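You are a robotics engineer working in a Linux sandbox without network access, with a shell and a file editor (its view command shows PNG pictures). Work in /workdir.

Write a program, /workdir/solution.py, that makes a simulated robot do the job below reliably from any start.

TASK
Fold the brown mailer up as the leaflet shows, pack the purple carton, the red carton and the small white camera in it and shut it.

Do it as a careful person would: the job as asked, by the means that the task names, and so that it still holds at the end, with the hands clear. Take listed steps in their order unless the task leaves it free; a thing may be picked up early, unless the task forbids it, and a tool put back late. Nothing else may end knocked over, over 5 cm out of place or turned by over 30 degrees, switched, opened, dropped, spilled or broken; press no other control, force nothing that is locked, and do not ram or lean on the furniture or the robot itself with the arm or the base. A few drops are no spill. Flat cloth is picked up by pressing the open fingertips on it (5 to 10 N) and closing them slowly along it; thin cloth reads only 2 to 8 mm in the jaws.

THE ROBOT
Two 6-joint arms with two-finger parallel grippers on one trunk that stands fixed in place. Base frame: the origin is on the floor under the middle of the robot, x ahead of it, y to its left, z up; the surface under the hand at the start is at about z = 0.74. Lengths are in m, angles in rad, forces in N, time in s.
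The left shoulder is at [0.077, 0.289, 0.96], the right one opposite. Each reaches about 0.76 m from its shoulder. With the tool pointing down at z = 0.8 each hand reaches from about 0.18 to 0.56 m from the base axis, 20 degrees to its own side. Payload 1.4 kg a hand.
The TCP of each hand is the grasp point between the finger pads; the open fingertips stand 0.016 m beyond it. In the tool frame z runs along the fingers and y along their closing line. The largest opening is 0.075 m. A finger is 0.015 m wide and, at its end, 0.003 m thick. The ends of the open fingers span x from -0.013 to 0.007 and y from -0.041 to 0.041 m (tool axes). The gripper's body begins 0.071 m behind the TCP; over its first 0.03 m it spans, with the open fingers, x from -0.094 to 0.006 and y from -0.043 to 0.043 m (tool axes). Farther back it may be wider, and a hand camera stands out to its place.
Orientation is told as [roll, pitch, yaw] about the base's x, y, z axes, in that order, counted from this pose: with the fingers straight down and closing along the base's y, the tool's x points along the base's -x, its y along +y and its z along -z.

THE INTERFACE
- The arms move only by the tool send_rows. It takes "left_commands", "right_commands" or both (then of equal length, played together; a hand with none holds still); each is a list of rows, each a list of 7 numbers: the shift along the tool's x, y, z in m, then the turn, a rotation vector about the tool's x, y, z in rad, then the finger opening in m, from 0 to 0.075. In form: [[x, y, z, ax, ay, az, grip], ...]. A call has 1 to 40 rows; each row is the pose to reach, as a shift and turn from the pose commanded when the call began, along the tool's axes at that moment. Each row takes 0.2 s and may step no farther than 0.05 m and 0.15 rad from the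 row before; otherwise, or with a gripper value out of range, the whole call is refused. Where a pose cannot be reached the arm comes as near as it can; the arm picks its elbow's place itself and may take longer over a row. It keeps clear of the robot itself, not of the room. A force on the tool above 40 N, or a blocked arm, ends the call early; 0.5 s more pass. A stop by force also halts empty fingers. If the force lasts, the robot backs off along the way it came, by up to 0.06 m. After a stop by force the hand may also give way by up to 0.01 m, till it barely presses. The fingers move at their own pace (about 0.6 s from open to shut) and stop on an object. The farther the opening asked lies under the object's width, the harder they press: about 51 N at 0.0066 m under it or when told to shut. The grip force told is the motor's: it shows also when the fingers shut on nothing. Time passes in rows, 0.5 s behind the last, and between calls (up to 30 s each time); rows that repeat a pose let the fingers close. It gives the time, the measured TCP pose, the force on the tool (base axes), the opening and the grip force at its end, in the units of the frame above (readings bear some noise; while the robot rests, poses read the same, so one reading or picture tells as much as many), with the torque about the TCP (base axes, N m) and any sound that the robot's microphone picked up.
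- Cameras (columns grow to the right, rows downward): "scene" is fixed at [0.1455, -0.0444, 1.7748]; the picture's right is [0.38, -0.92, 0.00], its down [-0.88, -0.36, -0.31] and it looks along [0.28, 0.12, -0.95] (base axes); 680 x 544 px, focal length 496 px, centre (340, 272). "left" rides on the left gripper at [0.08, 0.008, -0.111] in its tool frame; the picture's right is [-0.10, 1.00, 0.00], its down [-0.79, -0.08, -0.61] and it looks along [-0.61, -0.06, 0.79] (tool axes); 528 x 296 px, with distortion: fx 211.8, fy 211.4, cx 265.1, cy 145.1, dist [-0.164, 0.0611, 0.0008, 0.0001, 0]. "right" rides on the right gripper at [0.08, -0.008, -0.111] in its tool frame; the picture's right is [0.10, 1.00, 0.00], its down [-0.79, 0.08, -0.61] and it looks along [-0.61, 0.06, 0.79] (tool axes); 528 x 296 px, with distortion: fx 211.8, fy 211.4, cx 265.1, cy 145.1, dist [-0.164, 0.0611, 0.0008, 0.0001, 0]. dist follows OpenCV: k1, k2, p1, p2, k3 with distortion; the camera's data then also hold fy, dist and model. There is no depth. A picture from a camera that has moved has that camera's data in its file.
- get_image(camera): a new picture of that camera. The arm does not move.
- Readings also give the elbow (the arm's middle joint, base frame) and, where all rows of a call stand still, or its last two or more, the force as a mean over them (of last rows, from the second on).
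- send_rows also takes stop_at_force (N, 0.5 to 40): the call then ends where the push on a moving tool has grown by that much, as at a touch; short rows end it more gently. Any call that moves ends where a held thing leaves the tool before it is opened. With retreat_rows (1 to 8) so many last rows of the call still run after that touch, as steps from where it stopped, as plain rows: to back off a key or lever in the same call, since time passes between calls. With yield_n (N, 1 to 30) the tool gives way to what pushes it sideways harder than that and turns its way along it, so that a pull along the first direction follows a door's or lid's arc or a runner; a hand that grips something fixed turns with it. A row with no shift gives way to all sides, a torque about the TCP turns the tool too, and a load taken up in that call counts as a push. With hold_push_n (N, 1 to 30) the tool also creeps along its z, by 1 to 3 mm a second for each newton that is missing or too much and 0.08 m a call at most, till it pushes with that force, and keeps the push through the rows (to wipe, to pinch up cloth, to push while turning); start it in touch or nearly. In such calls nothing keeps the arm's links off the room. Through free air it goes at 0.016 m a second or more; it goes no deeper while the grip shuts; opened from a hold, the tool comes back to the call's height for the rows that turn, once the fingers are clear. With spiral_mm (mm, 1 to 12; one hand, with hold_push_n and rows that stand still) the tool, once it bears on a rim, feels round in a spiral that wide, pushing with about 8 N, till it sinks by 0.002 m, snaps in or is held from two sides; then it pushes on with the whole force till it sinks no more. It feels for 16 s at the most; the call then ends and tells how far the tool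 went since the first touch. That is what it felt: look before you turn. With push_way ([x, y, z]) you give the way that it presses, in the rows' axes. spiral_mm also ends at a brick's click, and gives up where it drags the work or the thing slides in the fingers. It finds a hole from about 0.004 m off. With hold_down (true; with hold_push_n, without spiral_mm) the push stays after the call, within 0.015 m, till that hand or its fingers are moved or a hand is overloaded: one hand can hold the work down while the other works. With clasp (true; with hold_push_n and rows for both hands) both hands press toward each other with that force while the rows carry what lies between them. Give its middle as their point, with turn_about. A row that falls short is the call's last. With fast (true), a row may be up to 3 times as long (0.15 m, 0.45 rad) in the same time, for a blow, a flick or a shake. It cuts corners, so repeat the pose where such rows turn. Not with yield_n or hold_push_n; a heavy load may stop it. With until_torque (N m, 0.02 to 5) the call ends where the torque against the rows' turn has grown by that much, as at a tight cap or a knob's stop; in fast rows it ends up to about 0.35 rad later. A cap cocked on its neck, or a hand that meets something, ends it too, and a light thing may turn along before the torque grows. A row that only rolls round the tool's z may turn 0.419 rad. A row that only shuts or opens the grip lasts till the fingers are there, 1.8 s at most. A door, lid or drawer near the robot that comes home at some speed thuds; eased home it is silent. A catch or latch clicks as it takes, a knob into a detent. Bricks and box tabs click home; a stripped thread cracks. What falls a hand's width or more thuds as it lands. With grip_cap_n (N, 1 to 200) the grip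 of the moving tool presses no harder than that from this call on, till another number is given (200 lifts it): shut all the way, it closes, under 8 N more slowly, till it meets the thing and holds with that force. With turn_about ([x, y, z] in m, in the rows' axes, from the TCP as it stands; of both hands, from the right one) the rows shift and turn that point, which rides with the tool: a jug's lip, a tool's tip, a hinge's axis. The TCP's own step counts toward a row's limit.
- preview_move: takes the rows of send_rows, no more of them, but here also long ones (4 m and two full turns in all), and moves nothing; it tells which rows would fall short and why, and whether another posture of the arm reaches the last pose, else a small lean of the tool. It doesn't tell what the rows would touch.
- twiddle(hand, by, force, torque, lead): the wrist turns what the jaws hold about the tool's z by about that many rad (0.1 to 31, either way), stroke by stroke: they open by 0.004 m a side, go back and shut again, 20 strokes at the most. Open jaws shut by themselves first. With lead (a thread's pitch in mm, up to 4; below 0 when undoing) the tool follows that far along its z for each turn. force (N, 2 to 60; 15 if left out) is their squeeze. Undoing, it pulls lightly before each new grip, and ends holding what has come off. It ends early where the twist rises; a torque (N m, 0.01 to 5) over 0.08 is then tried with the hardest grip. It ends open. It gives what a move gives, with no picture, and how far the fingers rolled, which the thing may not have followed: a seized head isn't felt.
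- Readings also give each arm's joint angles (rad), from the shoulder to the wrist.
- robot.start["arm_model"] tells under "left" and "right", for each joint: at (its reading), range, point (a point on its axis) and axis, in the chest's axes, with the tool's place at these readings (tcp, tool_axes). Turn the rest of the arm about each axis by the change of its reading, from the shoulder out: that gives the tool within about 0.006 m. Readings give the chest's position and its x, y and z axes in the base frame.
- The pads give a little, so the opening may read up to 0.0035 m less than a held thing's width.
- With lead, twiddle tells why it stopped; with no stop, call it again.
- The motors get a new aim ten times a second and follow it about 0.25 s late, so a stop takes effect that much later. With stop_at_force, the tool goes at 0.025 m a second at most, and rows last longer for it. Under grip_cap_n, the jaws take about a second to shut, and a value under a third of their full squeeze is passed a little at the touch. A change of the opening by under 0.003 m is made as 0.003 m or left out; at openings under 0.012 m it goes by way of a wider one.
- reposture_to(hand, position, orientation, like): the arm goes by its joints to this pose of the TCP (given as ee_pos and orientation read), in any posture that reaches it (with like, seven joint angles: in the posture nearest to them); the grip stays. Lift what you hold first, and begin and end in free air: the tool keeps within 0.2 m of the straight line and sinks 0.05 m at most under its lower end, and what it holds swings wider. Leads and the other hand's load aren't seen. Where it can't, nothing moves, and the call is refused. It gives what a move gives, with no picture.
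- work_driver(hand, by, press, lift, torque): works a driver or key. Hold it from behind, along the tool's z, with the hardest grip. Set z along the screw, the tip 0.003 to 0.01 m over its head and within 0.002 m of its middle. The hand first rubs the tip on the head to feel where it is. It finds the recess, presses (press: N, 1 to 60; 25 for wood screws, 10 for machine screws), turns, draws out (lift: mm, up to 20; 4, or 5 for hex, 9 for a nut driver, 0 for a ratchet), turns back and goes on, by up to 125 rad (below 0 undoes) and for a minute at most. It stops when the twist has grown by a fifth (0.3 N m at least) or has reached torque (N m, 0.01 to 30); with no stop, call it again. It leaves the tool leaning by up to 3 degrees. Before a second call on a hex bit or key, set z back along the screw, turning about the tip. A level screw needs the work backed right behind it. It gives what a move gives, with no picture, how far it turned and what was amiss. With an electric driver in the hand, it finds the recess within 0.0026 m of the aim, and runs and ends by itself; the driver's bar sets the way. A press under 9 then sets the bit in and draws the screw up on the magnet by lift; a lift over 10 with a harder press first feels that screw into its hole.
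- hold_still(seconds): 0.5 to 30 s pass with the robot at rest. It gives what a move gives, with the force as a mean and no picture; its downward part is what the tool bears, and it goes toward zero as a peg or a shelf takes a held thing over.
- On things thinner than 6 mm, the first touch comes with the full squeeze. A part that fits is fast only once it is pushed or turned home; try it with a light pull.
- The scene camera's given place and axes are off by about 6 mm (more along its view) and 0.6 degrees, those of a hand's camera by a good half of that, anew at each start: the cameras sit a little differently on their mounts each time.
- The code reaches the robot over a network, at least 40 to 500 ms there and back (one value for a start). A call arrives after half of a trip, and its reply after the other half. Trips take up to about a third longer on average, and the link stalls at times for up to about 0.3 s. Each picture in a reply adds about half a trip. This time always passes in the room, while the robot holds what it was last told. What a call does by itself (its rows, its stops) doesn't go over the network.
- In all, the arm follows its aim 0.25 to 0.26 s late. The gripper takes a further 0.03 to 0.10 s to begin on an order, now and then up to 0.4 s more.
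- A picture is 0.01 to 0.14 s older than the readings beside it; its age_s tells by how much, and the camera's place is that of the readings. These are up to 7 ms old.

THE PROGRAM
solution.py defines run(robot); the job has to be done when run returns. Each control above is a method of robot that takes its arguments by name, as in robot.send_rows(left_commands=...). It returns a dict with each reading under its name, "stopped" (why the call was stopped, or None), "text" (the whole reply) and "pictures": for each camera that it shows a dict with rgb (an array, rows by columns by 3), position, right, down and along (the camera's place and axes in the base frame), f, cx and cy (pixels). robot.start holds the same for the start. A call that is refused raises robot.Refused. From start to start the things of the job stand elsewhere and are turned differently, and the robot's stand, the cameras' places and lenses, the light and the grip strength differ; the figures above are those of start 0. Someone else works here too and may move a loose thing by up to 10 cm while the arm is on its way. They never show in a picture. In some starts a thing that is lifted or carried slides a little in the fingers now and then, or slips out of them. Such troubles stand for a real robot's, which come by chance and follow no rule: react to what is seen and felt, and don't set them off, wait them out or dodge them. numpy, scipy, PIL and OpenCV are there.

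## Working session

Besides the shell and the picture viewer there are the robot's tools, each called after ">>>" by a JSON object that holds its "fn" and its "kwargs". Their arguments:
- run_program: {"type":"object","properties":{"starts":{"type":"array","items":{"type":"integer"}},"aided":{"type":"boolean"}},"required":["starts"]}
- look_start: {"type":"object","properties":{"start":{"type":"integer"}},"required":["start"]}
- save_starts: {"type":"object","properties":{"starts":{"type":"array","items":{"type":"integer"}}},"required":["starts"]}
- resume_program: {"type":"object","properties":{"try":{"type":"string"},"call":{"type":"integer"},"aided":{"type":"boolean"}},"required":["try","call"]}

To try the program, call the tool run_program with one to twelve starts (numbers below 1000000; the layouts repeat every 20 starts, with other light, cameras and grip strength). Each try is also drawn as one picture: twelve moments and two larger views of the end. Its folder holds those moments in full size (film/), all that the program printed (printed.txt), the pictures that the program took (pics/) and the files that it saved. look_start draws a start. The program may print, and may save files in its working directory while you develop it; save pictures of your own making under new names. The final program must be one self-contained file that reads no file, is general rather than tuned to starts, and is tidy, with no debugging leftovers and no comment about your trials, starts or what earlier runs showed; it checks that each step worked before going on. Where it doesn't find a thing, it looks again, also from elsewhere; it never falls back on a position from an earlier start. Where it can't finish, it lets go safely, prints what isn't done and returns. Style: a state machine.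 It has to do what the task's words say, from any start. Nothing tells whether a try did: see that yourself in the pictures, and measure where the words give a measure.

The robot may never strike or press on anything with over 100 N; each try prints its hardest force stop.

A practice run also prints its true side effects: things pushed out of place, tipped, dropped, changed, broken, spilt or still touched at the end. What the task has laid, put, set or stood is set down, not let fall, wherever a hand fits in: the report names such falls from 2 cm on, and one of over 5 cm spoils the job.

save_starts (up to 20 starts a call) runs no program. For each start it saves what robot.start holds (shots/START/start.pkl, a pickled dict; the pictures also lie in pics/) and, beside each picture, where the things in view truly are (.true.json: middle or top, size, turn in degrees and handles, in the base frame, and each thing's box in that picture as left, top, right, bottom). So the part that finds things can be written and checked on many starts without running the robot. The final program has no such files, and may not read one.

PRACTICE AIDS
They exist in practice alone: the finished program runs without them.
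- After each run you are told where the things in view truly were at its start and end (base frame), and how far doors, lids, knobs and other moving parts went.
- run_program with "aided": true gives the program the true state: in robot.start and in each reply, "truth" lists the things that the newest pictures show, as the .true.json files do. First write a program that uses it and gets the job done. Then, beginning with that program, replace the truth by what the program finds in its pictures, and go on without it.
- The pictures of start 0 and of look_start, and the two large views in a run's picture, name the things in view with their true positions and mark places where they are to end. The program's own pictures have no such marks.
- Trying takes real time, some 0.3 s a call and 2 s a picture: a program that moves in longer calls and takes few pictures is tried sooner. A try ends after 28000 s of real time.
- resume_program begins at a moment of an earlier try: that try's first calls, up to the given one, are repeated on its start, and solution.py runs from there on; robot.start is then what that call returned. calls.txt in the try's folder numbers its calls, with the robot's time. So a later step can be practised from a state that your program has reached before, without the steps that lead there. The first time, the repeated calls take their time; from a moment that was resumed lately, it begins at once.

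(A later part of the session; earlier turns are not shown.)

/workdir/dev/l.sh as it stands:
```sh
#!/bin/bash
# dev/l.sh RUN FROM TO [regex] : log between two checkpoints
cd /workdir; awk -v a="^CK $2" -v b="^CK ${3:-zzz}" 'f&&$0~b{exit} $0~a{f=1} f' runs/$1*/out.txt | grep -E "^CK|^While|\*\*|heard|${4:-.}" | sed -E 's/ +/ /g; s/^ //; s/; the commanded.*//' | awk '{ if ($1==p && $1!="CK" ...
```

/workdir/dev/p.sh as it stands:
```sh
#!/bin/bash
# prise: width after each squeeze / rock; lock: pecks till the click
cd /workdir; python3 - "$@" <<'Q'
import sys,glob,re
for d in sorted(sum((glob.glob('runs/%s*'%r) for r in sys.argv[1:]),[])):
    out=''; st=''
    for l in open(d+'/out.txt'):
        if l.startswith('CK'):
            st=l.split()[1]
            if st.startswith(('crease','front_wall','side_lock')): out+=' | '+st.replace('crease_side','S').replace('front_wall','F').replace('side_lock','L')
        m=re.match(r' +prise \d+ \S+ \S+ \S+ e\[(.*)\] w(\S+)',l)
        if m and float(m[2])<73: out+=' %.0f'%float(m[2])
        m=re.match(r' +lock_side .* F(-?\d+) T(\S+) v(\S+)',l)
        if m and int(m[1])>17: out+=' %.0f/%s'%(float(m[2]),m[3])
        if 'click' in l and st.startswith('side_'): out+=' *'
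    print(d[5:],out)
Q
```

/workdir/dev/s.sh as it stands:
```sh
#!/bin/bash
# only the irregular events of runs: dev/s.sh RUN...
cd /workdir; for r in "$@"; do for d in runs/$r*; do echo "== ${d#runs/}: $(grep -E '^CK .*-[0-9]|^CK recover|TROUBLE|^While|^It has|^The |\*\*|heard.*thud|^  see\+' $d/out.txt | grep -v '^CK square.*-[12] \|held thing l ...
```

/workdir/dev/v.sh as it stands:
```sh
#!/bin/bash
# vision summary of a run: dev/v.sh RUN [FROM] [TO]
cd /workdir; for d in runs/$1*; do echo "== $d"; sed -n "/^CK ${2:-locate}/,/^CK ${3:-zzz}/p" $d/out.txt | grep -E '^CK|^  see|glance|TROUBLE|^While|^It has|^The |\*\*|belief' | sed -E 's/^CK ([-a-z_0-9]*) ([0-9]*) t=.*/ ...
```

>>> {"fn": "run_program", "kwargs": {"starts": [23,24,26,29,30,32], "aided": true}}

```text
start 23: the program ran to its end; ended at 880 s after 524 calls; force stops 0; side effects: none; picture: runs/094_start23/film.png
truly, at the start (base frame, m): brown mailer middle [0.386, 0.123, 0.741], turned -92.0 degrees; purple carton middle [0.508, -0.096, 0.748], turned -94.0 degrees; brown mailer inside top [0.39, 0.123, 0.743], turned -92.0 degrees; red carton middle [0.643, -0.093, 0.748], turned -97.0 degrees; small white camera middle [0.534, 0.343, 0.754], turned -89.0 degrees; brown mailer right inner wall middle [0.378, -0.093, 0.741], turned to 0.0 degrees (shut 90.0, open 0.0); brown mailer right wall top middle [0.38, -0.055, 0.741], turned to 0.0 degrees (shut 90.0, open 0.0); brown mailer right outer wall middle [0.381, -0.016, 0.741], turned to 0.0 degrees (shut 90.0, open 0.0); folded red t-shirt middle [0.353, -0.258, 0.771], turned -89.0 degrees; brown mailer right front ear middle [0.286, -0.001, 0.741], turned to -0.0 degrees (shut 90.0, open 0.0); folded yellow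 t-shirt middle [0.351, -0.255, 0.75], turned -91.0 degrees; travel bottle middle [0.495, -0.17, 0.782], turned -115.0 degrees; brown mailer left front ear middle [0.295, 0.254, 0.741], turned to -0.0 degrees (shut 90.0, open 0.0); travel bottle middle [0.495, -0.228, 0.782], turned -65.0 degrees; brown mailer left outer wall middle [0.391, 0.262, 0.741], turned to 0.0 degrees (shut 90.0, open 0.0); brown mailer right back ear middle [0.477, -0.008, 0.741], turned to 0.0 degrees (shut 90.0, open 0.0)
truly, at the end (base frame, m): brown mailer right wall top middle [0.398, -0.093, 0.813], turned to 89.1 degrees (shut 90.0, open 0.0); brown mailer left wall top middle [0.408, 0.107, 0.813], turned to 87.7 degrees (shut 90.0, open 0.0); brown mailer right outer wall middle [0.398, -0.097, 0.777], turned to 89.6 degrees (shut 90.0, open 0.0); brown mailer right lid wing middle [0.4, -0.084, 0.784], turned to 92.7 degrees (shut 90.0, open 0.0); brown mailer right inner wall middle [0.398, -0.089, 0.778], turned to 90.3 degrees (shut 90.0, open 0.0); brown mailer left outer wall middle [0.408, 0.11, 0.777], turned to 89.6 degrees (shut 90.0, open 0.0); brown mailer left lid wing middle [0.408, 0.098, 0.784], turned to 92.5 degrees (shut 90.0, open 0.0); brown mailer left inner wall middle [0.407, 0.103, 0.778], turned to 91.7 degrees (shut 90.0, open 0.0); folded red t-shirt middle [0.353, -0.258, 0.771], turned -89.0 degrees; folded yellow t-shirt middle [0.351, -0.255, 0.75], turned -91.0 degrees; brown mailer lid middle [0.403, 0.007, 0.81], turned to 91.2 degrees (shut 90.0, open 0.0); travel bottle middle [0.495, -0.17, 0.782], turned -115.0 degrees; brown mailer front wall middle [0.341, 0.01, 0.777], turned to 89.3 degrees (shut 90.0, open 0.0); brown mailer tuck flap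 middle [0.344, 0.01, 0.776], turned to 88.5 degrees (shut 90.0, open 0.0); travel bottle middle [0.495, -0.228, 0.782], turned -65.0 degrees; brown mailer back wall middle [0.464, 0.004, 0.777], turned to 91.0 degrees (shut 90.0, open 0.0)
truly, parts that move: brown mailer right inner wall turns from 90 (shut) to 0 (open) degrees: 0 at the start, 0 to 105.1 on the way, 90.3 at the end; brown mailer right wall top turns from 90 (shut) to 0 (open) degrees: 0 at the start, -1.4 to 98.7 on the way, 89.1 at the end; brown mailer right outer wall turns from 90 (shut) to 0 (open) degrees: 0 at the start, -0.1 to 90.4 on the way, 89.6 at the end; brown mailer right front ear turns from 90 (shut) to 0 (open) degrees: -0 at the start, -13.5 to 163.9 on the way, 89.6 at the end; brown mailer left front ear turns from 90 (shut) to 0 (open) degrees: -0 at the start, -13.5 to 164.1 on the way, 89.6 at the end; brown mailer left outer wall turns from 90 (shut) to 0 (open) degrees: 0 at the start, 0 to 90.6 on the way, 89.6 at the end; brown mailer right back ear turns from 90 (shut) to 0 (open) degrees: 0 at the start, 0 to 172 on the way, 89.6 at the end; brown mailer front wall turns from 90 (shut) to 0 (open) degrees: 0 at the start, 0 to 141.5 on the way, 89.3 at the end
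END inspect

start 24: the program ran to its end; ended at 849 s after 507 calls; force stops 0; side effects: none; picture: runs/094_start24/film.png
truly, at the start (base frame, m): brown mailer middle [0.253, 0.079, 0.741], turned -94.0 degrees; purple carton middle [0.454, -0.128, 0.748], turned -73.0 degrees; brown mailer inside top [0.257, 0.078, 0.743], turned -94.0 degrees; red carton middle [0.616, -0.132, 0.748], turned -89.0 degrees; small white camera middle [0.465, 0.305, 0.754], turned -89.0 degrees; brown mailer left back ear middle [0.357, 0.199, 0.741], turned to 0.0 degrees (shut 90.0, open 0.0); brown mailer left outer wall middle [0.262, 0.217, 0.741], turned to 0.0 degrees (shut 90.0, open 0.0); brown mailer left lid wing middle [0.453, 0.183, 0.741], turned to 0.0 degrees (shut 90.0, open 0.0); brown mailer left wall top middle [0.265, 0.256, 0.741], turned to 0.0 degrees (shut 90.0, open 0.0); brown mailer back wall middle [0.35, 0.072, 0.741], turned to -0.0 degrees (shut 90.0, open 0.0); brown mailer left inner wall middle [0.268, 0.294, 0.741], turned to 0.0 degrees (shut 90.0, open 0.0); travel bottle middle [0.445, -0.336, 0.782], turned -90.0 degrees; folded red t-shirt middle [0.303, -0.308, 0.771], turned -89.0 degrees; brown mailer lid middle [0.445, 0.065, 0.741], turned to -0.0 degrees (shut 90.0, open 0.0); travel bottle middle [0.503, -0.336, 0.782], turned -65.0 degrees; brown mailer left front ear middle [0.166, 0.212, 0.741], turned to -0.0 degrees (shut 90.0, open 0.0)
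truly, at the end (base frame, m): brown mailer middle [0.394, -0.006, 0.741], turned -92.0 degrees; brown mailer right wall top middle [0.391, -0.106, 0.813], turned to 88.0 degrees (shut 90.0, open 0.0); brown mailer left wall top middle [0.398, 0.094, 0.813], turned to 82.5 degrees (shut 90.0, open 0.0); brown mailer right front ear middle [0.357, -0.105, 0.776], turned to 89.6 degrees (shut 90.0, open 0.0); brown mailer right outer wall middle [0.391, -0.109, 0.777], turned to 89.6 degrees (shut 90.0, open 0.0); brown mailer right lid wing middle [0.392, -0.096, 0.784], turned to 92.9 degrees (shut 90.0, open 0.0); brown mailer right inner wall middle [0.391, -0.102, 0.778], turned to 91.4 degrees (shut 90.0, open 0.0); brown mailer left outer wall middle [0.398, 0.098, 0.777], turned to 89.7 degrees (shut 90.0, open 0.0); brown mailer left inner wall middle [0.398, 0.09, 0.778], turned to 96.8 degrees (shut 90.0, open 0.0); travel bottle middle [0.445, -0.22, 0.782], turned -115.0 degrees; brown mailer lid middle [0.395, -0.006, 0.81], turned to 91.2 degrees (shut 90.0, open 0.0); brown mailer front wall middle [0.332, -0.004, 0.777], turned to 89.3 degrees (shut 90.0, open 0.0); brown mailer tuck flap middle [0.335, -0.004, 0.776], turned to 88.5 degrees (shut 90.0, open 0.0); travel bottle middle [0.445, -0.278, 0.782], turned -65.0 degrees; folded red t-shirt middle [0.303, -0.308, 0.771], turned -89.0 degrees; travel bottle middle [0.503, -0.22, 0.782], turned -90.0 degrees
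truly, parts that move: brown mailer left back ear turns from 90 (shut) to 0 (open) degrees: 0 at the start, 0 to 172 on the way, 89.8 at the end; brown mailer left outer wall turns from 90 (shut) to 0 (open) degrees: 0 at the start, -1.5 to 90.5 on the way, 89.7 at the end; brown mailer left lid wing turns from 90 (shut) to 0 (open) degrees: 0 at the start, -5.7 to 172 on the way, 91.9 at the end; brown mailer left wall top turns from 90 (shut) to 0 (open) degrees: 0 at the start, -0.5 to 86.1 on the way, 82.5 at the end; brown mailer back wall turns from 90 (shut) to 0 (open) degrees: -0 at the start, -0 to 92.2 on the way, 91.1 at the end; brown mailer left inner wall turns from 90 (shut) to 0 (open) degrees: 0 at the start, 0 to 110.9 on the way, 96.8 at the end; brown mailer lid turns from 90 (shut) to 0 (open) degrees: -0 at the start, -11.8 to 91.2 on the way, 91.2 at the end; brown mailer left front ear turns from 90 (shut) to 0 (open) degrees: -0 at the start, -8 to 163.7 on the way, 89.6 at the end
END inspect

start 26: the program ran to its end; ended at 975 s after 612 calls; force stops 0; side effects: none; picture: runs/094_start26/film.png
truly, at the start (base frame, m): brown mailer middle [0.33, -0.051, 0.741], turned -88.0 degrees; purple carton middle [0.459, -0.269, 0.748], turned -81.0 degrees; brown mailer inside top [0.334, -0.051, 0.743], turned -88.0 degrees; red carton middle [0.619, -0.279, 0.748], turned -95.0 degrees; small white camera middle [0.496, 0.179, 0.754], turned -86.0 degrees; brown mailer left front ear middle [0.231, 0.073, 0.741], turned to -0.0 degrees (shut 90.0, open 0.0); brown mailer left outer wall middle [0.326, 0.087, 0.741], turned to 0.0 degrees (shut 90.0, open 0.0); brown mailer left wall top middle [0.325,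 0.126, 0.741], turned to 0.0 degrees (shut 90.0, open 0.0); brown mailer front wall middle [0.234, -0.054, 0.741], turned to 0.0 degrees (shut 90.0, open 0.0); brown mailer left inner wall middle [0.324, 0.165, 0.741], turned to 0.0 degrees (shut 90.0, open 0.0); brown mailer left back ear middle [0.422, 0.079, 0.741], turned to 0.0 degrees (shut 90.0, open 0.0); brown mailer back wall middle [0.427, -0.049, 0.741], turned to -0.0 degrees (shut 90.0, open 0.0); brown mailer right wall top middle [0.336, -0.229, 0.741], turned to 0.0 degrees (shut 90.0, open 0.0); brown mailer right inner wall middle [0.337, -0.267, 0.741], turned to 0.0 degrees (shut 90.0, open 0.0); brown mailer right outer wall middle [0.334, -0.19, 0.741], turned to 0.0 degrees (shut 90.0, open 0.0); brown mailer right front ear middle [0.238, -0.182, 0.741], turned to -0.0 degrees (shut 90.0, open 0.0)
truly, at the end (base frame, m): brown mailer right wall top middle [0.397, -0.105, 0.813], turned to 86.4 degrees (shut 90.0, open 0.0); brown mailer left wall top middle [0.412, 0.095, 0.813], turned to 89.3 degrees (shut 90.0, open 0.0); brown mailer right front ear middle [0.363, -0.102, 0.776], turned to 89.6 degrees (shut 90.0, open 0.0); brown mailer right outer wall middle [0.397, -0.108, 0.777], turned to 89.6 degrees (shut 90.0, open 0.0); brown mailer right lid wing middle [0.399, -0.095, 0.784], turned to 93.5 degrees (shut 90.0, open 0.0); brown mailer right inner wall middle [0.397, -0.101, 0.778], turned to 93.0 degrees (shut 90.0, open 0.0); brown mailer left outer wall middle [0.412, 0.098, 0.777], turned to 89.6 degrees (shut 90.0, open 0.0); brown mailer left lid wing middle [0.412, 0.085, 0.784], turned to 92.7 degrees (shut 90.0, open 0.0); brown mailer left inner wall middle [0.412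, 0.091, 0.778], turned to 90.2 degrees (shut 90.0, open 0.0); brown mailer lid middle [0.405, -0.005, 0.81], turned to 91.2 degrees (shut 90.0, open 0.0); brown mailer front wall middle [0.343, 0.0, 0.777], turned to 89.4 degrees (shut 90.0, open 0.0); brown mailer tuck flap middle [0.346, -0.001, 0.776], turned to 88.4 degrees (shut 90.0, open 0.0); brown mailer back wall middle [0.465, -0.009, 0.777], turned to 91.0 degrees (shut 90.0, open 0.0); teal t-shirt middle [0.324, 0.343, 0.775], its own corners (two of the hem, then the upper outer ends) [[0.317, 0.416, 0.746], [0.301, 0.388, 0.745], [0.34, 0.284, 0.748], [0.284, 0.439, 0.745]], the middle of its top edge [0.34, 0.392, 0.788], 20% lying open; laundry tray middle [0.305, 0.35, 0.751], turned -90.0 degrees; travel bottle middle [0.445, -0.37, 0.782], turned -115.0 degrees
truly, parts that move: brown mailer left front ear turns from 90 (shut) to 0 (open) degrees: -0 at the start, -7.5 to 164.5 on the way, 89.6 at the end; brown mailer left outer wall turns from 90 (shut) to 0 (open) degrees: 0 at the start, -0.4 to 90.5 on the way, 89.6 at the end; brown mailer left wall top turns from 90 (shut) to 0 (open) degrees: 0 at the start, -1.4 to 99.1 on the way, 89.3 at the end; brown mailer front wall turns from 90 (shut) to 0 (open) degrees: 0 at the start, 0 to 138.6 on the way, 89.4 at the end; brown mailer left inner wall turns from 90 (shut) to 0 (open) degrees: 0 at the start, 0 to 106.9 on the way, 90.2 at the end; brown mailer left back ear turns from 90 (shut) to 0 (open) degrees: 0 at the start, 0 to 172 on the way, 89.5 at the end; brown mailer back wall turns from 90 (shut) to 0 (open) degrees: -0 at the start, -0 to 92.3 on the way, 91 at the end; brown mailer right wall top turns from 90 (shut) to 0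 (open) degrees: 0 at the start, -1.5 to 92.5 on the way, 86.4 at the end
END inspect

start 29: the program ran to its end; ended at 1462 s after 671 calls; force stops 0; side effects: none; picture: runs/094_start29/film.png
truly, at the start (base frame, m): brown mailer middle [0.437, -0.04, 0.741], turned -84.0 degrees; purple carton middle [0.578, -0.237, 0.748], turned -86.0 degrees; brown mailer inside top [0.441, -0.039, 0.743], turned -84.0 degrees; red carton middle [0.672, -0.231, 0.748], turned -88.0 degrees; small white camera middle [0.602, 0.203, 0.754], turned -58.0 degrees; brown mailer left front ear middle [0.329, 0.077, 0.741], turned to -0.0 degrees (shut 90.0, open 0.0); brown mailer front wall middle [0.341, -0.05, 0.741], turned to 0.0 degrees (shut 90.0, open 0.0); brown mailer right front ear middle [0.356, -0.177, 0.741], turned to -0.0 degrees (shut 90.0, open 0.0); brown mailer left outer wall middle [0.423, 0.099, 0.741], turned to 0.0 degrees (shut 90.0, open 0.0); brown mailer left wall top middle [0.418, 0.137, 0.741], turned to 0.0 degrees (shut 90.0, open 0.0); brown mailer left inner wall middle [0.414, 0.175, 0.741], turned to 0.0 degrees (shut 90.0, open 0.0); brown mailer right outer wall middle [0.452, -0.178, 0.741], turned to 0.0 degrees (shut 90.0, open 0.0); brown mailer right wall top middle [0.456, -0.216, 0.741], turned to 0.0 degrees (shut 90.0, open 0.0); brown mailer right inner wall middle [0.46, -0.254, 0.741], turned to 0.0 degrees (shut 90.0, open 0.0); brown mailer left back ear middle [0.519, 0.098, 0.741], turned to 0.0 degrees (shut 90.0, open 0.0); folded red t-shirt middle [0.403, -0.408, 0.771], turned -89.0 degrees
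truly, at the end (base frame, m): brown mailer right wall top middle [0.39, -0.104, 0.813], turned to 90.4 degrees (shut 90.0, open 0.0); brown mailer left wall top middle [0.402, 0.096, 0.813], turned to 88.7 degrees (shut 90.0, open 0.0); brown mailer right front ear middle [0.356, -0.102, 0.776], turned to 89.5 degrees (shut 90.0, open 0.0); brown mailer right outer wall middle [0.39, -0.108, 0.777], turned to 89.6 degrees (shut 90.0, open 0.0); brown mailer right lid wing middle [0.392, -0.095, 0.784], turned to 93.2 degrees (shut 90.0, open 0.0); brown mailer right inner wall middle [0.39, -0.1, 0.777], turned to 89.1 degrees (shut 90.0, open 0.0); brown mailer left outer wall middle [0.402, 0.099, 0.777], turned to 89.6 degrees (shut 90.0, open 0.0); brown mailer left lid wing middle [0.403, 0.088, 0.784], turned to 89.2 degrees (shut 90.0, open 0.0); brown mailer left inner wall middle [0.402, 0.092, 0.778], turned to 90.7 degrees (shut 90.0, open 0.0); brown mailer lid middle [0.396, -0.004, 0.81], turned to 91.2 degrees (shut 90.0, open 0.0); brown mailer front wall middle [0.334, -0.001, 0.777], turned to 89.3 degrees (shut 90.0, open 0.0); brown mailer tuck flap middle [0.337, -0.001, 0.776], turned to 88.5 degrees (shut 90.0, open 0.0); brown mailer back wall middle [0.457, -0.008, 0.777], turned to 91.0 degrees (shut 90.0, open 0.0); teal t-shirt middle [0.424, 0.393, 0.775], its own corners (two of the hem, then the upper outer ends) [[0.417, 0.466, 0.746], [0.401, 0.438, 0.745], [0.44, 0.334, 0.748], [0.384, 0.489, 0.745]], the middle of its top edge [0.44, 0.442, 0.788], 20% lying open; travel bottle middle [0.545, -0.32, 0.782], turned -115.0 degrees; folded red t-shirt middle [0.403, -0.409, 0.771], turned -89.0 degrees
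truly, parts that move: brown mailer left front ear turns from 90 (shut) to 0 (open) degrees: -0 at the start, -8 to 164.6 on the way, 89.5 at the end; brown mailer front wall turns from 90 (shut) to 0 (open) degrees: 0 at the start, 0 to 138.9 on the way, 89.3 at the end; brown mailer right front ear turns from 90 (shut) to 0 (open) degrees: -0 at the start, -8 to 164.4 on the way, 89.5 at the end; brown mailer left outer wall turns from 90 (shut) to 0 (open) degrees: 0 at the start, -0.9 to 90.5 on the way, 89.6 at the end; brown mailer left wall top turns from 90 (shut) to 0 (open) degrees: 0 at the start, -2 to 99.3 on the way, 88.7 at the end; brown mailer left inner wall turns from 90 (shut) to 0 (open) degrees: 0 at the start, 0 to 104.3 on the way, 90.7 at the end; brown mailer right outer wall turns from 90 (shut) to 0 (open) degrees: 0 at the start, 0 to 90.5 on the way, 89.6 at the end; brown mailer right wall top turns from 90 (shut) to 0 (open) degrees: 0 at the start, -0.8 to 93.6 on the way, 90.4 at the end
END inspect

start 30: the program ran to its end; ended at 767 s after 496 calls; force stops 0; side effects: none; picture: runs/094_start30/film.png
truly, at the start (base frame, m): brown mailer middle [0.421, 0.022, 0.741], turned -91.0 degrees; purple carton middle [0.52, -0.195, 0.748], turned -90.0 degrees; brown mailer inside top [0.425, 0.021, 0.743], turned -91.0 degrees; red carton middle [0.671, -0.187, 0.748], turned -92.0 degrees; small white camera middle [0.561, 0.281, 0.754], turned -73.0 degrees; brown mailer left front ear middle [0.327, 0.15, 0.741], turned to -0.0 degrees (shut 90.0, open 0.0); brown mailer right front ear middle [0.323, -0.105, 0.741], turned to -0.0 degrees (shut 90.0, open 0.0); brown mailer front wall middle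 [0.324, 0.023, 0.741], turned to 0.0 degrees (shut 90.0, open 0.0); brown mailer left outer wall middle [0.422, 0.16, 0.741], turned to 0.0 degrees (shut 90.0, open 0.0); brown mailer left wall top middle [0.423, 0.199, 0.741], turned to 0.0 degrees (shut 90.0, open 0.0); brown mailer right wall top middle [0.418, -0.156, 0.741], turned to 0.0 degrees (shut 90.0, open 0.0); brown mailer right inner wall middle [0.418, -0.195, 0.741], turned to 0.0 degrees (shut 90.0, open 0.0); brown mailer right outer wall middle [0.419, -0.117, 0.741], turned to 0.0 degrees (shut 90.0, open 0.0); brown mailer left inner wall middle [0.423, 0.238, 0.741], turned to 0.0 degrees (shut 90.0, open 0.0); folded red t-shirt middle [0.353, -0.358, 0.771], turned -89.0 degrees; folded yellow t-shirt middle [0.351, -0.355, 0.75], turned -91.0 degrees
truly, at the end (base frame, m): brown mailer middle [0.422, -0.006, 0.741], turned -91.0 degrees; brown mailer inside top [0.426, -0.007, 0.743], turned -91.0 degrees; red carton middle [0.426, -0.042, 0.767], turned -85.0 degrees; small white camera middle [0.562, 0.282, 0.754], turned -73.0 degrees; brown mailer left lid wing middle [0.461, 0.081, 0.874], turned to 98.0 degrees (shut 90.0, open 0.0); brown mailer left wall top middle [0.423, 0.094, 0.813], turned to 88.6 degrees (shut 90.0, open 0.0); brown mailer right wall top middle [0.421, -0.107, 0.813], turned to 89.7 degrees (shut 90.0, open 0.0); brown mailer right lid wing middle [0.459, -0.099, 0.874], turned to 90.4 degrees (shut 90.0, open 0.0); brown mailer right front ear middle [0.387, -0.106, 0.776], turned to 89.6 degrees (shut 90.0, open 0.0); brown mailer left inner wall middle [0.423, 0.09, 0.778], turned to 90.8 degrees (shut 90.0, open 0.0); brown mailer right outer wall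 middle [0.421, -0.11, 0.777], turned to 89.6 degrees (shut 90.0, open 0.0); brown mailer right inner wall middle [0.421, -0.103, 0.778], turned to 89.7 degrees (shut 90.0, open 0.0); travel bottle middle [0.495, -0.27, 0.782], turned -115.0 degrees; brown mailer lid middle [0.486, -0.007, 0.872], turned to -1.1 degrees (shut 90.0, open 0.0); folded red t-shirt middle [0.353, -0.358, 0.771], turned -89.0 degrees; folded yellow t-shirt middle [0.351, -0.355, 0.75], turned -91.0 degrees
truly, parts that move: brown mailer left front ear turns from 90 (shut) to 0 (open) degrees: -0 at the start, -10 to 163.8 on the way, 89.6 at the end; brown mailer right front ear turns from 90 (shut) to 0 (open) degrees: -0 at the start, -10 to 165.2 on the way, 89.6 at the end; brown mailer front wall turns from 90 (shut) to 0 (open) degrees: 0 at the start, 0 to 139.8 on the way, 90.3 at the end; brown mailer left outer wall turns from 90 (shut) to 0 (open) degrees: 0 at the start, -2.2 to 90.5 on the way, 89.6 at the end; brown mailer left wall top turns from 90 (shut) to 0 (open) degrees: 0 at the start, -0.6 to 91.4 on the way, 88.6 at the end; brown mailer right wall top turns from 90 (shut) to 0 (open) degrees: 0 at the start, -0.9 to 97.9 on the way, 89.7 at the end; brown mailer right inner wall turns from 90 (shut) to 0 (open) degrees: 0 at the start, 0 to 101 on the way, 89.7 at the end; brown mailer right outer wall turns from 90 (shut) to 0 (open) degrees: 0 at the start, -1.1 to 90.5 on the way, 89.6 at the end
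END pick

start 32: the program ran to its end; ended at 509 s after 241 calls; force stops 1, the hardest at 40 N; side effects: none; picture: runs/094_start32/film.png
truly, at the start (base frame, m): brown mailer middle [0.276, 0.034, 0.741], turned -101.0 degrees; purple carton middle [0.47, -0.195, 0.748], turned -90.0 degrees; brown mailer inside top [0.28, 0.034, 0.743], turned -101.0 degrees; red carton middle [0.577, -0.168, 0.748], turned -112.0 degrees; small white camera middle [0.454, 0.241, 0.754], turned -90.0 degrees; brown mailer left back ear middle [0.394, 0.141, 0.741], turned to 0.0 degrees (shut 90.0, open 0.0); brown mailer left outer wall middle [0.303, 0.171, 0.741], turned to 0.0 degrees (shut 90.0, open 0.0); brown mailer left wall top middle [0.31, 0.209, 0.741], turned to 0.0 degrees (shut 90.0, open 0.0); brown mailer left inner wall middle [0.317, 0.246, 0.741], turned to 0.0 degrees (shut 90.0, open 0.0); folded red t-shirt middle [0.303, -0.358, 0.771], turned -89.0 degrees; travel bottle middle [0.445, -0.386, 0.782], turned -90.0 degrees; brown mailer left lid wing middle [0.488, 0.113, 0.741], turned to 0.0 degrees (shut 90.0, open 0.0); brown mailer back wall middle [0.371, 0.016, 0.741], turned to -0.0 degrees (shut 90.0, open 0.0); folded yellow t-shirt middle [0.301, -0.355, 0.75], turned -91.0 degrees; travel bottle middle [0.503, -0.386, 0.782], turned -65.0 degrees; travel bottle middle [0.445, -0.328, 0.782], turned -65.0 degrees
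truly, at the end (base frame, m): brown mailer middle [0.399, 0.023, 0.741], turned -103.0 degrees; purple carton middle [0.497, -0.221, 0.748], turned -89.0 degrees; brown mailer inside top [0.403, 0.022, 0.743], turned -103.0 degrees; red carton middle [0.618, -0.191, 0.748], turned -123.0 degrees; small white camera middle [0.535, 0.227, 0.754], turned -100.0 degrees; brown mailer left outer wall middle [0.429, 0.159, 0.742], turned to 0.0 degrees (shut 90.0, open 0.0); brown mailer left wall top middle [0.438, 0.197, 0.742], turned to 0.1 degrees (shut 90.0, open 0.0); brown mailer left inner wall middle [0.447, 0.234, 0.742], turned to 0.1 degrees (shut 90.0, open 0.0); brown mailer left front ear middle [0.334, 0.169, 0.742], turned to 0.0 degrees (shut 90.0, open 0.0); brown mailer left back ear middle [0.52, 0.126, 0.742], turned to 0.0 degrees (shut 90.0, open 0.0); brown mailer right front ear middle [0.277, -0.08, 0.742], turned to 0.0 degrees (shut 90.0, open 0.0); brown mailer right wall top middle [0.359, -0.15, 0.742], turned to -0.1 degrees (shut 90.0, open 0.0); brown mailer right outer wall middle [0.368, -0.112, 0.742], turned to 0.0 degrees (shut 90.0, open 0.0); brown mailer right inner wall middle [0.351, -0.188, 0.742], turned to 0.1 degrees (shut 90.0, open 0.0); brown mailer front wall middle [0.304, 0.045, 0.742], turned to 0.0 degrees (shut 90.0, open 0.0); brown mailer back wall middle [0.493, 0.002, 0.741], turned to -0.0 degrees (shut 90.0, open 0.0)
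truly, parts that move: brown mailer left back ear turns from 90 (shut) to 0 (open) degrees: 0 at the start, 0 to 0 on the way, 0 at the end; brown mailer left outer wall turns from 90 (shut) to 0 (open) degrees: 0 at the start, 0 to 0.1 on the way, 0 at the end; brown mailer left wall top turns from 90 (shut) to 0 (open) degrees: 0 at the start, 0 to 0.2 on the way, 0.1 at the end; brown mailer left inner wall turns from 90 (shut) to 0 (open) degrees: 0 at the start, 0 to 0.1 on the way, 0.1 at the end; brown mailer left lid wing turns from 90 (shut) to 0 (open) degrees: 0 at the start, 0 to 0 on the way, 0 at the end; brown mailer back wall turns from 90 (shut) to 0 (open) degrees: -0 at the start, -0 to -0 on the way, -0 at the end; brown mailer right back ear turns from 90 (shut) to 0 (open) degrees: 0 at the start, 0 to 0 on the way, 0 at the end; brown mailer right outer wall turns from 90 (shut) to 0 (open) degrees: 0 at the start, 0 to 0 on the way, 0 at the end
END crease_side
```

```bash
cd /workdir; dev/s.sh 094 | cut -c1-1300; dev/v.sh 094_start30 pick_r1 | cut -c1-700; dev/p.sh 094_start32 | cut -c1-600
```

```text
== 094_start23: front_wall_l-1@96|back_ear_r-1@201|ears_in_l-1@268|ears_in_l-2@334|pick_r2-1@429|DONE t=867
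== 094_start24: make_room_r-1@170|ears_in_r-1@279|ears_in_l-1@324|DONE t=835
== 094_start26: make_room_r-1@118|! set the front wall upright and hold both walls by their ears: the front and back walls do not stay upright.|recover_r@240|back_wall_r-1@254|clamp_l-1@273|ears_in_r-1@299|ears_in_r-2@371|pick_r3-1@436|pick_r2-1@464|pick_r2-2@470|pick_r2-3@476|pick_r2-4@486|pick_l1-1@524|pick_l1-2@535|pick_l1-3@548|centre_l-1@582|DONE t=962
== 094_start29: ! stand the back wall up: the back wall has slipped out of the fingers.|recover_l@215| see+1 back:-3/26 m4 [-5 -1 -1]|hold_floor_l-1@226| see+1 m72 [-1 -1 -0]|back_wall_r-1@234|! stand the back wall up: the back wall has slipped out of the fingers.|recover_l-1@260|hold_floor_l-2@269|back_wall_r-2@274|! set the front wall upright and hold both walls by their ears: the mailer cannot be made out.|recover_r@318|back_wall_r-3@332|clamp_l-1@354|ears_in_r-1@447|pick_r3-1@513|pick_r2-1@546|pick_r2-2@561|pick_l1-1@607|centre_l-1@641|DONE t=1448
== 094_start30: ears_in_l-1@286|pick_l1-1@419|pick_l1-2@426|pick_l1-3@437|pick_l1-4@448|pick_l1-5@459|pick_l1-6@470|pick_l1-7@481|It has not been possible to pick up a thing that is to be packed. Not done: pack the small white camera, shut the lid. t=748
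== 094_start32: crease_side_r-1@76|crease_side_r-2@98|crease_side_r-3@120|crease_side_r-4@142| * 145 stopped in row 3 (right hand): the force on the tool passed its limit at 40 N (the readings are from after the|crease_side_r-5@171|crease_side_r-6@193|crease_side_r-7@215|It has not been possible to break in the crease of a side flap while there is room for it. Not done: fold the mailer up, t=444
== runs/094_start30
pick_r1@397  sma q80 [133 294] e[2 2 1]  sma q86 [139 300] e[9 6 -2]  sma q86 [139 300] e[9 6 -2] pick_l1@408  sma q79 [133 293] e[2 2 -0]  sma q85 [137 299] e[7 6 -2]  sma q86 [137 300] e[7 6 -3] pick_l1-1@419  sma q80 [133 293] e[2 2 -0]  sma q83 [139 300] e[9 6 -2]  sma q66 [136 297] e[6 4 -82] pick_l1-2@426  sma q80 [133 293] e[2 2 -0]  sma q82 [139 301] e[10 7 -2]  sma q81 [141 301] e[11 6 -1] pick_l1-3@437  sma q76 [135 296] e[3 2 5]  sma q86 [138 300] e[8 5 -2]  sma q86 [138 300] e[8 5 -2] pick_l1-4@448  sma q79 [134 294] e[2 1 -1]  sma q85 [139 300] e[9 5 -2]  sma q85 [139 299] e[9 5 -0] pick_l1-5@459  sma q81 [134 294] e[2 1 -1]  sma q82 [141 300] e[11 5 1]  sma q81 [140 301] e[10 6
094_start32  | S_r 49 51 51 50 51 | S_r-1 50 50 50 51 51 | S_r-2 50 50 50 50 50 | S_r-3 51 50 49 51 51 | S_r-4 55 50 49 51 53 49 51 | S_r-5 50 50 52 50 51 | S_r-6 49 50 51 51 51 | S_r-7 50 52 51 51 51
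```

```bash
cd /workdir && dev/l.sh 094_start30 pick_l1-1 pick_l1-2 . 1200; echo; dev/l.sh 094_start32 hold_flat crease_side_r-1 . 2200; sed -n '/def prise/,/def flick/p' src/f_steps.py
```

```text
CK pick_l1-1 419 t=670|pick 420 l[-30 185 118] e[-2 2 -3] w72.2 F-0|glance sma q80 [133 293] e[2 2 -0]|drag 423 l[113 270 64] e[0 1 -2] w0.0 F1|glance sma q83 [139 300] e[9 6 -2]|sma q66 [136 297] e[6 4 -82]|drag 426 l[118 276 108] e[-1 2 -2] w0.0 F-2 

CK hold_flat_l 49 t=52|belief [4 -9 -2] bench [409 19 -14]|pin 50 l[0 15 14] e[-0 2 -0] w0.0 F-0|51 l[0 15 4] e[-2 0 2] w0.0 F1|52 l[0 15 4] e[-2 4 -3] w0.0 F26|see m1 [0 0 -0] # 
crease_side_r 54 t=60|crease_side 55 r[-10 245 90] e[0 2 1] w75.0 F0|prise 56 r[25 257 12] e[1 0 2] w75.0 F1|57 r[25 257 2] e[-4 1 -1] w74.8 F18|58 r[25 182 4] e[-5 1 -2] w74.8 F21|59 r[25 182 4] e[-4 3 -2] w75.0 F16|60 r[25 182 4] e[-5 17 -2] w49.2 F23|61 r[25 182 4] e[-5 -0 -2] w74.8 F15|62 r[25 182 4] e[-6 0 -1] w74.2 F13|63 r[25 182 4] e[-7 16 -2] w50.8 F24|64 r[25 182 4] e[-6 -2 -1] w75.0 F15|65 r[25 182 4] e[-9 1 -1] w74.4 F17|66 r[25 182 4] e[-7 17 -2] w50.8 F22|67 r[25 182 4] e[-6 -0 -2] w74.8 F16|68 r[25 182 4] e[-8 2 -0] w74.2 F16|69 r[25 182 4] e[-6 19 -1] w50.2 F21|70 r[25 182 4] e[-7 -1 -2] w74.8 F18|71 r[25 182 4] e[-8 1 3] w74.2 F20|72 r[25 182 4] e[-8 19 -2] w50.8 F23|73 r[25 182 4] e[-6 1 -2] w74.4 F18|74 r[25 182 49] e[0 -1 0] w75.0 F-1|see m1 [1 0 -0] # 
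    def prise(self, hand, flap):
        """Raise a flat flap: one finger stands at its crease, the other grips its edge and is rocked up. Returns whether it did."""
        span, shut = 75, 50
        pivot = flap.spot(0, flap.reach + 7 - span) + (CARD + 1.5) * UP

        def rocked(lead, press=0, grip=None):
            push = -press * (UP + (0.23 * flap.outward if grip else 0))
            return Way(pivot, flap.tilt(lead), span if grip is None else span - 6, -flap.finger, push, grip)

        outside = Way(flap.spot(0, flap.reach + 7) + 2 * UP, flap.tilt(7), span, flap.finger)
        self.go({hand: [outside.up(40), outside.up(10)]})
        self.go({hand: [outside, outside._replace(push=-12 * UP)]}, 0.06)
        table = self.where(hand, flap.finger)[2]
        self.go({hand: [outside.up(4), rocked(-3).up(3), rocked(-3), rocked(-3, 18)]}, 0.06)
        touch = (self.where(hand, -flap.finger)[2] - table) / span / DEG + 0.8
        held = 0
        for _ in range(5):
            self.go({hand: [rocked(touch, PRESS)]}, 0.03)
            self.go({hand: [rocked(touch, PRESS)._replace(grip=shut), rocked(touch - 1, PRESS, shut)._replace(opening=span)]}, grip_cap_n=13)
            width = hand.width / MM
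            if width < shut + 3:
                touch += 1.2
                self.go({hand: [rocked(-6)._replace(grip=shut).up(3), rocked(-6).up(5), rocked(-3), rocked(-3, PRESS)]})
                continue
            rock = -22 - 7 * held
            self.go({hand: [rocked(rock, PRESS, shut)]})
            if hand.width / MM > shut + 3:
                held += 1
            else:
                touch += 0.5
            if held == 2:
                break
            pivot = pivot - flap.outward * np.clip(flap.reach - 1.5 - width, -2, 4)
            self.go({hand: [rocked(rock, 0, shut).up(1), rocked(rock).up(5), rocked(-8).up(6), rocked(-4).up(3)]})
            self.go({hand: [rocked(-3), rocked(-3, PRESS)]}, 0.06)
        self.go({hand: [rocked(-29, 0, shut).up(1), rocked(-29).up(6), rocked(-20).up(16), rocked(0).up(45)]})
        return held > 0

    def get_under(self, hand, flap):
        outside = Way(flap.spot(0, flap.reach + 9), flap.tilt(9), 60, flap.finger)
        self.go({hand: [outside.up(45), outside.up(12)]})
        self.go({hand: [outside.up(2)]}, 0.04)

    def drive(self, hand, way, steps, speed=0.08, **options):
        """Follow way(step, extra force), which gives a way point and its direction; the extra force makes up for lag."""
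        extra = 0
        for first in range(0, len(steps), 2):
            points, directions = zip(*(way(step, extra) for step in steps[first:first + 2]))
            self.work(hand, points, speed, **options)
            lag = (points[-1].tip - self.where(hand, points[-1].finger)) @ directions[-1]
            extra = np.clip(extra + 0.15 * np.clip(lag, -10, 15), -2, 5)
        return lag

    def turn_over(self, hand, flap, last, force):
        """Fold a raised flap over to an angle, from which it springs back to about a right angle."""
        radius = flap.reach - 14

        def way(angle, extra):
            return flap.contact(angle, radius, resistance(angle, flap.length) / (radius + 4) + extra), flap.onward(angle)

        self.get_under(hand, flap)
        self.drive(hand, way, np.linspace(12, last, round(last / 28) * 2))
        self.work(hand, [flap.contact(last, radius, force)], 0.08, rest=12)
        clear = flap.contact(70, radius, 0)
        self.work(hand, [flap.contact(angle, radius, 0) for angle in np.linspace(last, 70, 5)[1:]]
                  + [clear._replace(tip=clear.tip + 8 * flap.outward + 40 * UP)], 0.14)

    def fold_front_ear(self, hand, last):
        """Pinch a front ear from above and turn it right round, so that it springs back to about a right angle."""
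        first, wall = self.angles.get(hand.side + " front ear", 0), self.angles["front"]

        def hold(angle, opening, wall):
            return Way(on_panel("left front ear", (-110, 139), front=wall, left_front_ear=angle), (6, 0, min(most, 90 - angle)), opening)

        for most in (64, 58, 52, 46, 40):
            if all(self.reaches(hand, hold(first, 0, wall).up(height)) for height in (0, 60)):
                break
        astride = hold(first, 36 + (64 - most) / 2, wall)
        self.go({hand: [astride.up(60), astride.up(10)]})
        self.settle(hand, astride)
        gripped = max(first, 84 - most)
        self.pinch(hand, hold(gripped, 0, wall + 3), 20)
        self.work(hand, [hold(angle, 0, 85) for angle in np.linspace(gripped, last, 8)[1:]], 0.2, rest=10)
        self.work(hand, [hold(angle, 0, 85) for angle in (130, 100)] + [hold(88, 24, 85), hold(88, 24, 85).up(55)], 0.2)

    def raise_back_wall(self, hand):
        """Pull the back wall up by its ear, and stay there to hold it. The ear ends turned out, clear of the front one."""
        first = min(self.angles.get("back", 0), 78)

        def hold(angle, extra=0.0, opening=0):
            splay = np.interp(angle, (86, 96, 97), (0, 5, 15))
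            point = on_panel("left back ear", (114, 143), back=angle, left_back_ear=90 - splay)
            onward = np.cross(point - (61.5, point[1], CARD / 2), OUT)
            force = (resistance(angle, 200) + 100) / np.linalg.norm(onward) * (angle > first) + extra
            slip = np.clip(angle - 45, 0, 50) / 50 * np.array([4, 0, -8])      # the ear pivots above the fingertips
            ahead = np.interp(angle, (0, 90), (12, 34))
            angles = (ahead * np.cos(splay * DEG), ahead * np.sin(splay * DEG), -splay)
            return Way(point + slip, angles, opening, 0, force * unit(onward)), unit(onward)

        astride = hold(first, 0, 36)[0]
        self.go({hand: [astride.up(70), astride.up(14)]})
        self.settle(hand, astride.up(-1))
        self.pinch(hand, astride._replace(opening=0).up(-1), GRIP)
        self.drive(hand, hold, [angle for angle in (8, 20, 35, 50, 65, 78, 86, 92) if angle > first])
        for extra in range(5):
            self.work(hand, [hold(96, extra)[0]], 0.08, rest=1)
            if self.where(hand)[0] < 12:
                break
        held = hold(97)[0]._replace(push=(1, 0, -12))
        self.work(hand, [held], 0.1, 0, rest=3)
        self.pinch(hand, held, 200)
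        return held

    def clamp_ears(self, hand):
        """Pinch both ears of one side at once and draw them down, which sets the front wall upright.

        Jaws that stand askew kink the front ear, so that a light grip takes hold of that one.
        """

        def at(u, z, push=0, opening=0, skew=5):
            return Way((u, 99.7 - (70 - u) * np.tan(skew * DEG), z), (22, 0, skew), opening, 0, (0.3 * push, 0, -push))

        across = at(-5, 26, opening=36)
        self.go({hand: [across.up(90), across.up(12)]})
        self.settle(hand, across)
        self.pinch(hand, across._replace(opening=0), LIGHT)
        for way in (at(-1, 19, 6), at(3, 12, 11), at(4, 9, 13)):
            self.work(hand, [way], 0.05, 0, rest=1)
        self.pinch(hand, way, 200)
        return at(2, 9, skew=3)._replace(push=(1.5, -1.5, -17))

    def leave_ear(self, pinned):
        """Let go of the back ear, and turn it in again on the way out."""
        hand = pinned.hand
        here = Way(self.where(hand), pinned.way.angles, 16)
        self.go({hand: [here, here._replace(tip=(24, 108, 54))]}, 0.1)
        self.go({hand: [((26, 82, 52), (30, 0, 10), 16, 0, (0, -1, 0))] * 2 + [((26, 96, 56), (30, 0, 0), 30), ((10, 98, 105), (30, 0, 0), 30)]}, 0.1)

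    def push_ear_in(self, hand, ear):
        """Turn an ear that stands out over the side flap back in with a fingertip."""
        first = self.angles[f"{hand.side} {ear}"]
        u, ahead = (-110, 22) if ear == "front ear" else (110, 42)

        def way(angle, force=0):
            point, onward = face("left " + ear, (u, 139), front=90, **{"left " + ear: angle})
            return Way(point - 4 * onward, (ahead, 20, 0), push=force * onward)

        self.go({hand: [way(first - 25).up(70), way(first - 25)]})
        self.work(hand, [way(angle, 2) for angle in np.linspace(first, 135, 5)], 0.08, rest=6)
        self.work(hand, [way(100), way(70), way(70).up(70)], 0.14)

    def lift_side(self, hand):
        """Raise a side flap by its edge till it stays up, and come round to its outer face."""
        flap = self.side_flap(hand)
        u = flap.crease[0]

        def lift(angle, extra):
            outer = np.interp(angle, (10, 25, 50, 105), (0, 6, 16, 60))
            crease = np.array([u, 103.5, CARD / 2]) + 71 * flap.along(outer) + 7 * flap.along(outer + (angle - outer) / 3)
            return flap.contact(angle, 60, 0.5 + angle / 100 + extra, crease), flap.onward(angle)

        self.get_under(hand, flap)
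        self.drive(hand, lift, np.linspace(12, 105, 8))
        self.work(hand, [lift(angle, -1)[0] for angle in (80, 55)] + [((u, 245, z), (22, 15, 0), 45, 1) for z in (80, 112)], 0.14, grip_cap_n=200)
        self.work(hand, [((u, 243, 112), (22, 22, 0), opening) for opening in (20, 0)] + [((u, 240, 72), (22, 30, 0), 0)], 0.14)
        outer = hand.side + " outer"
        _, angles, _ = fit_mailer([Evidence(self.arms.look(hand.side))], self.box, self.angles, [outer], 0)
        if angles[outer] < 12:
            raise Trouble(f"the {hand.side} side flap has not come up")

    def roll_side(self, hand):
        """Roll a raised side flap over the ears: the inner fingertip folds, the outer one backs the outer wall."""

        def way(step, extra=0.0):
            u, v, z, ahead, lead, opening, inward, down = (np.interp(step, range(len(ROLL)), column) for column in ROLL.T)
            push = -inward * OUT - down * UP
            return Way((u, v, z), (ahead, lead, 0), opening, -1, push + extra * unit(push)), unit(push)

        self.work(hand, [way(step)[0] for step in range(4)], 0.08)
        for higher in (0, 4, 8):
            self.work(hand, [way(step)[0].up(higher) for step in (4, 4.5, 5)], 0.05)
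            if self.where(hand, -1)[1] < ROLL[5, 1] + 4:
                break
            self.work(hand, [way(3.5)[0]], 0.08)
        if self.drive(hand, way, np.arange(5.5, len(ROLL) - 0.9, 0.5), 0.05) > 15:
            raise Trouble(f"the {hand.side} side wall does not roll over")

    def lock_side(self, hand, force, lift):
        """Bring a rolled side's tabs over their slots with the jaws, and press them in with the palm. Returns whether they clicked.

        A hand that holds the ears has to lift a little meanwhile, or the walls that it draws together jam the side.
        """
        holder, hold, frame = self.pinned
        eased = hold._replace(push=(0, 0, 0))

        def press(way, rest=0):
            holding = [eased, eased.up(lift)] if lift and any(way.push) else [hold]
            self.go({hand: [way], holder: holding}, 0.04, {hand: self.box, holder: frame}, rest=rest)

        lead = 1
        for clear in (10, 9.3, 10.7, 8.6, 11.4, 9.6, 10.3, 7.5) if lift else (9, 8, 10, 7, 10.7, 6, 9.5, 11.4):
            press(on_side(0, lead), 2)
            lead = np.clip((clear - hand.width / MM) / 0.45, -8, 4)     # tilting the jaws narrows the gap between them
            press(on_side(0, lead))
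            press(on_side(force, lead), 8)
            if self.arms.clicks:
                press(on_side(0, 0, 14), 2)
                press(on_side(20, 0, 14), 6)
                return True
        press(on_side(0, lead))
        return False

    def let_go(self, pinned):
        """Open the jaws that hold a wall and draw them out upward."""
        hand = pinned.hand
        here = Way(self.where(hand), pinned.way.angles, 26)
        self.go({hand: [here._replace(opening=hand.width / MM, grip=0)]}, 0.1)
        self.go({hand: [here, here._replace(tip=(0, 98, 105), angles=(24, 0, 0))]}, 0.12, grip_cap_n=200)
```

```bash
cd /workdir && for s in 30 24 26; do dev/l.sh 094_start$s crease_side_[lr] front_wall prise 420; echo; done; for k in 1 2 4; do dev/l.sh 094_start32 crease_side_r-$k crease_side_r-$((k+1)) prise 330; echo; done; grep -n -A6 "def side_flap" src/f_steps.py; sed -n '/^class Flap/,/^class Folder/p' src/f_steps.py | head -60
```

```text
CK crease_side_l 44 t=42|prise 46 l[-10 257 12] e[-1 1 2] w74.9 F2|47 l[-10 257 2] e[-6 -0 -1] w74.9 F18|48 l[-10 182 4] e[-3 -0 -2] w74.9 F21|49 l[-10 182 4] e[-6 2 -4] w74.9 F26|50 l[-10 182 4] e[-5 -0 -2] w67.1 F20|51 l[-10 182 4] e[-1 -4 -0] w66.3 F21 linner=23|52 l[-10 182 7] e[-1 1 -1] w74.9 F6 linner=6|53 l[-10 182 4] e[-10 3 -6] w74.9 F25|54 l[-10 182 4] e[-8 4 -5] w74.9 F24|55 l[-10 182 4] e[-7 -0 -3] w67.1 
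CK crease_side_l 54 t=64|prise 56 l[-10 257 12] e[-2 -0 -1] w75.0 F1|57 l[-10 257 2] e[-4 1 0] w74.8 F18|58 l[-10 182 4] e[-6 1 -1] w74.8 F23|59 l[-10 182 4] e[-11 2 -6] w75.0 F25|60 l[-10 182 4] e[-9 1 -2] w67.2 F25|61 l[-10 182 4] e[-5 -3 -1] w66.4 F26 linner=23|62 l[-10 182 7] e[-3 -1 -1] w75.0 F1 linner=7|63 l[-10 182 4] e[-12 2 -6] w74.8 F27|64 l[-10 182 4] e[-11 2 -6] w75.0 F25|65 l[-10 182 4] e[-9 -1 -2] w68.0
CK crease_side_r 54 t=55|prise 56 r[3 257 12] e[-2 -1 -0] w74.5 F1|57 r[3 257 2] e[-5 1 0] w74.4 F21|58 r[3 182 4] e[-3 2 -1] w74.5 F23|59 r[3 182 4] e[-6 4 -3] w74.7 F23|60 r[3 182 4] e[-3 1 -1] w67.2 F23|61 r[3 182 4] e[-2 -4 -1] w66.6 F24 rinner=23|62 r[3 182 7] e[-2 1 -0] w74.8 F5 rinner=6|63 r[3 182 4] e[-8 4 -2] w74.8 F22|64 r[3 182 4] e[-7 5 -2] w74.8 F23|65 r[3 182 4] e[-6 2 -1] w66.8 F22 rT=-2|66 r[3 182 4] 
CK crease_side_r-1 76 t=112|prise 78 r[25 257 12] e[-2 2 1] w75.0 F2|79 r[25 257 2] e[-6 1 -1] w74.8 F18|80 r[25 182 4] e[-5 0 -2] w74.8 F22|81 r[25 182 4] e[-5 2 -2] w75.0 F15|82 r[25 182 4] e[-6 16 -2] w50.2 F25|83 r[25 182 4] e[-7 -0 -2] w74.6 F17|84 r[25 182 4] e[-9 1 -2] w74.2 F13|85 r[25 182 4] e[-9 16 -2] w50.2 F22|86 r[2
CK crease_side_r-2 98 t=163|prise 100 r[25 257 12] e[-1 -1 0] w75.0 F2|101 r[25 257 2] e[-6 -0 -1] w74.8 F19|102 r[25 182 4] e[-6 1 -2] w74.8 F22|103 r[25 182 4] e[-5 2 -1] w75.0 F14|104 r[25 182 4] e[-7 16 -2] w50.0 F25|105 r[25 182 4] e[-8 1 -3] w74.8 F18|106 r[25 182 4] e[-7 1 -2] w74.4 F14|107 r[25 182 4] e[-7 17 -2] w49.6 F
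CK crease_side_r-4 142 t=270|prise 144 r[25 257 12] e[-1 -1 -1] w75.0 F1|** STOP 145 stopped in row 3 (right hand): the force on the tool passed its limit at 40 N (the readings are from after the|prise 148 r[25 257 2] e[-5 -1 -1] w74.8 F16|149 r[25 182 4] e[-5 1 -2] w74.8 F21|150 r[25 182 4] e[-5 2 -2] w75.0 F16|151 r[25 182 4] 
147:    def side_flap(self, hand):
148-        """The inner wall of a flat side. The hand stands between the robot's shelf and what is beside the lid, and leans back from that."""
149-        x = carry(self.box, (0, 0.255 * hand.sign, 0))[0] / MM
150-        return Flap((np.clip(366 - x, -10, 25), 181.5), OUT, 68.5, 116, (24, 24))
151-
152-    def flick(self, hand, flap):
153-        """Slide a pad over the table up to a small flat flap, and raise that by the friction on its edge."""
class Flap:
    """A flap that lies on the table, told for the left side; crease is the point of it next to the working finger."""

    def __init__(self, crease, outward, reach, length, aside):
        self.crease, self.outward = np.array([*crease, 0.0]), outward
        self.reach, self.length, self.aside = reach, length, aside
        self.finger = 1 if outward[1] else -1

    def along(self, angle):
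        return self.outward * np.cos(angle * DEG) + UP * np.sin(angle * DEG)

    def onward(self, angle):
        return self.along(angle + 90)

    def spot(self, angle, radius, crease=None):
        """A point on the flap's outer face."""
        crease = self.crease + UP * CARD / 2 if crease is None else crease
        return crease + self.along(angle) * radius - self.onward(angle) * CARD / 2

    def tilt(self, lead, share=0):
        """The tool's angles with a pad facing the flap; lead tilts the fingertip towards the crease."""
        aside = np.interp(share, (0, 1), self.aside)
        return (aside, lead, 0) if self.finger > 0 else (lead, aside, -90)

    def contact(self, angle, radius, force, crease=None):
        """Way point that bears on the flap: the pad under its edge at first, later the fingertip on its face."""
        share = min(1, angle / 100)
        lead = 10 + 18 * share
        under = self.spot(angle, self.reach, crease) - UP * min(16, 0.013 * self.reach * angle)
        tip = under + np.clip((angle - 45) / 40, 0, 1) * (self.spot(angle, radius, crease) - under)
        slope = min(90 - angle, lead + 22)
        push = self.along(180 - slope) * force / np.sin((slope + angle) * DEG)
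        return Way(tip + 2 * UP, self.tilt(lead, min(1, 1.5 * share)), 60 - 38 * share, self.finger, push)


FRONT_WALL = Flap((-61.5, 55), -AHEAD, 70.5, 200, (12, 30))
BACK_EAR = Flap((90, 99.7), OUT, 56.3, 66, (20, 20))

# The inner fingertip's way while it rolls a side: u, v, z, ahead, lead, opening, inward and downward push.
# It starts close to the top crease, which would otherwise stay straight.
ROLL = np.array([
    (-10, 215, 75, 22, 33, 0, 0.5, -0.5), (-10, 193, 101, 22, 33, 0, 1, -0.3), (-10, 159, 113, 22, 36, 0, 1.3, 0),
    (-10, 125, 106, 22, 38, 12, 1.4, 0), (-10, 103, 92, 22, 38, 24, 2, 0), (-10, 96, 88.6, 22, 38, 24, 5, 2.5),
    (-10, 91, 85, 22, 38, 24, 6, 6), (-10, 86, 78.5, 22, 38, 24, 5, 9), (-8, 57, 77, 22, 16, 50, 2, 4),
    (-4, 57, 60, 25, 14, 50, 1.5, 4), (2, 60, 44, 29, 10, 46, 1.5, 2), (14, 72, 32, 35, 5, 33, 1.5, 0.5), (29, 89.8, 27, 42, 1, 15, 1.5, 0)])


def on_side(force, lead=0.0, opening=10.5):
    """The jaws astride a rolled side wall, with the palm pressing on it."""
    return Way((30, 99.6, 22), (42, lead, 0), opening, 0, (0, 0, -force), twist=(0, -62 * force, 0))


# Where the holding hand stands: on the flat mailer, between the ears of its side, and clear of the rising back wall.
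PIN_FLAT, PIN_EARS, PIN_WALLS = Way((0, 15, 4), (0, 45, 0)), Way((18, 47, 4), (0, 22, 0)), Way((0, 20, 4), (14, 32, -90))


class Folder(Cell):
```

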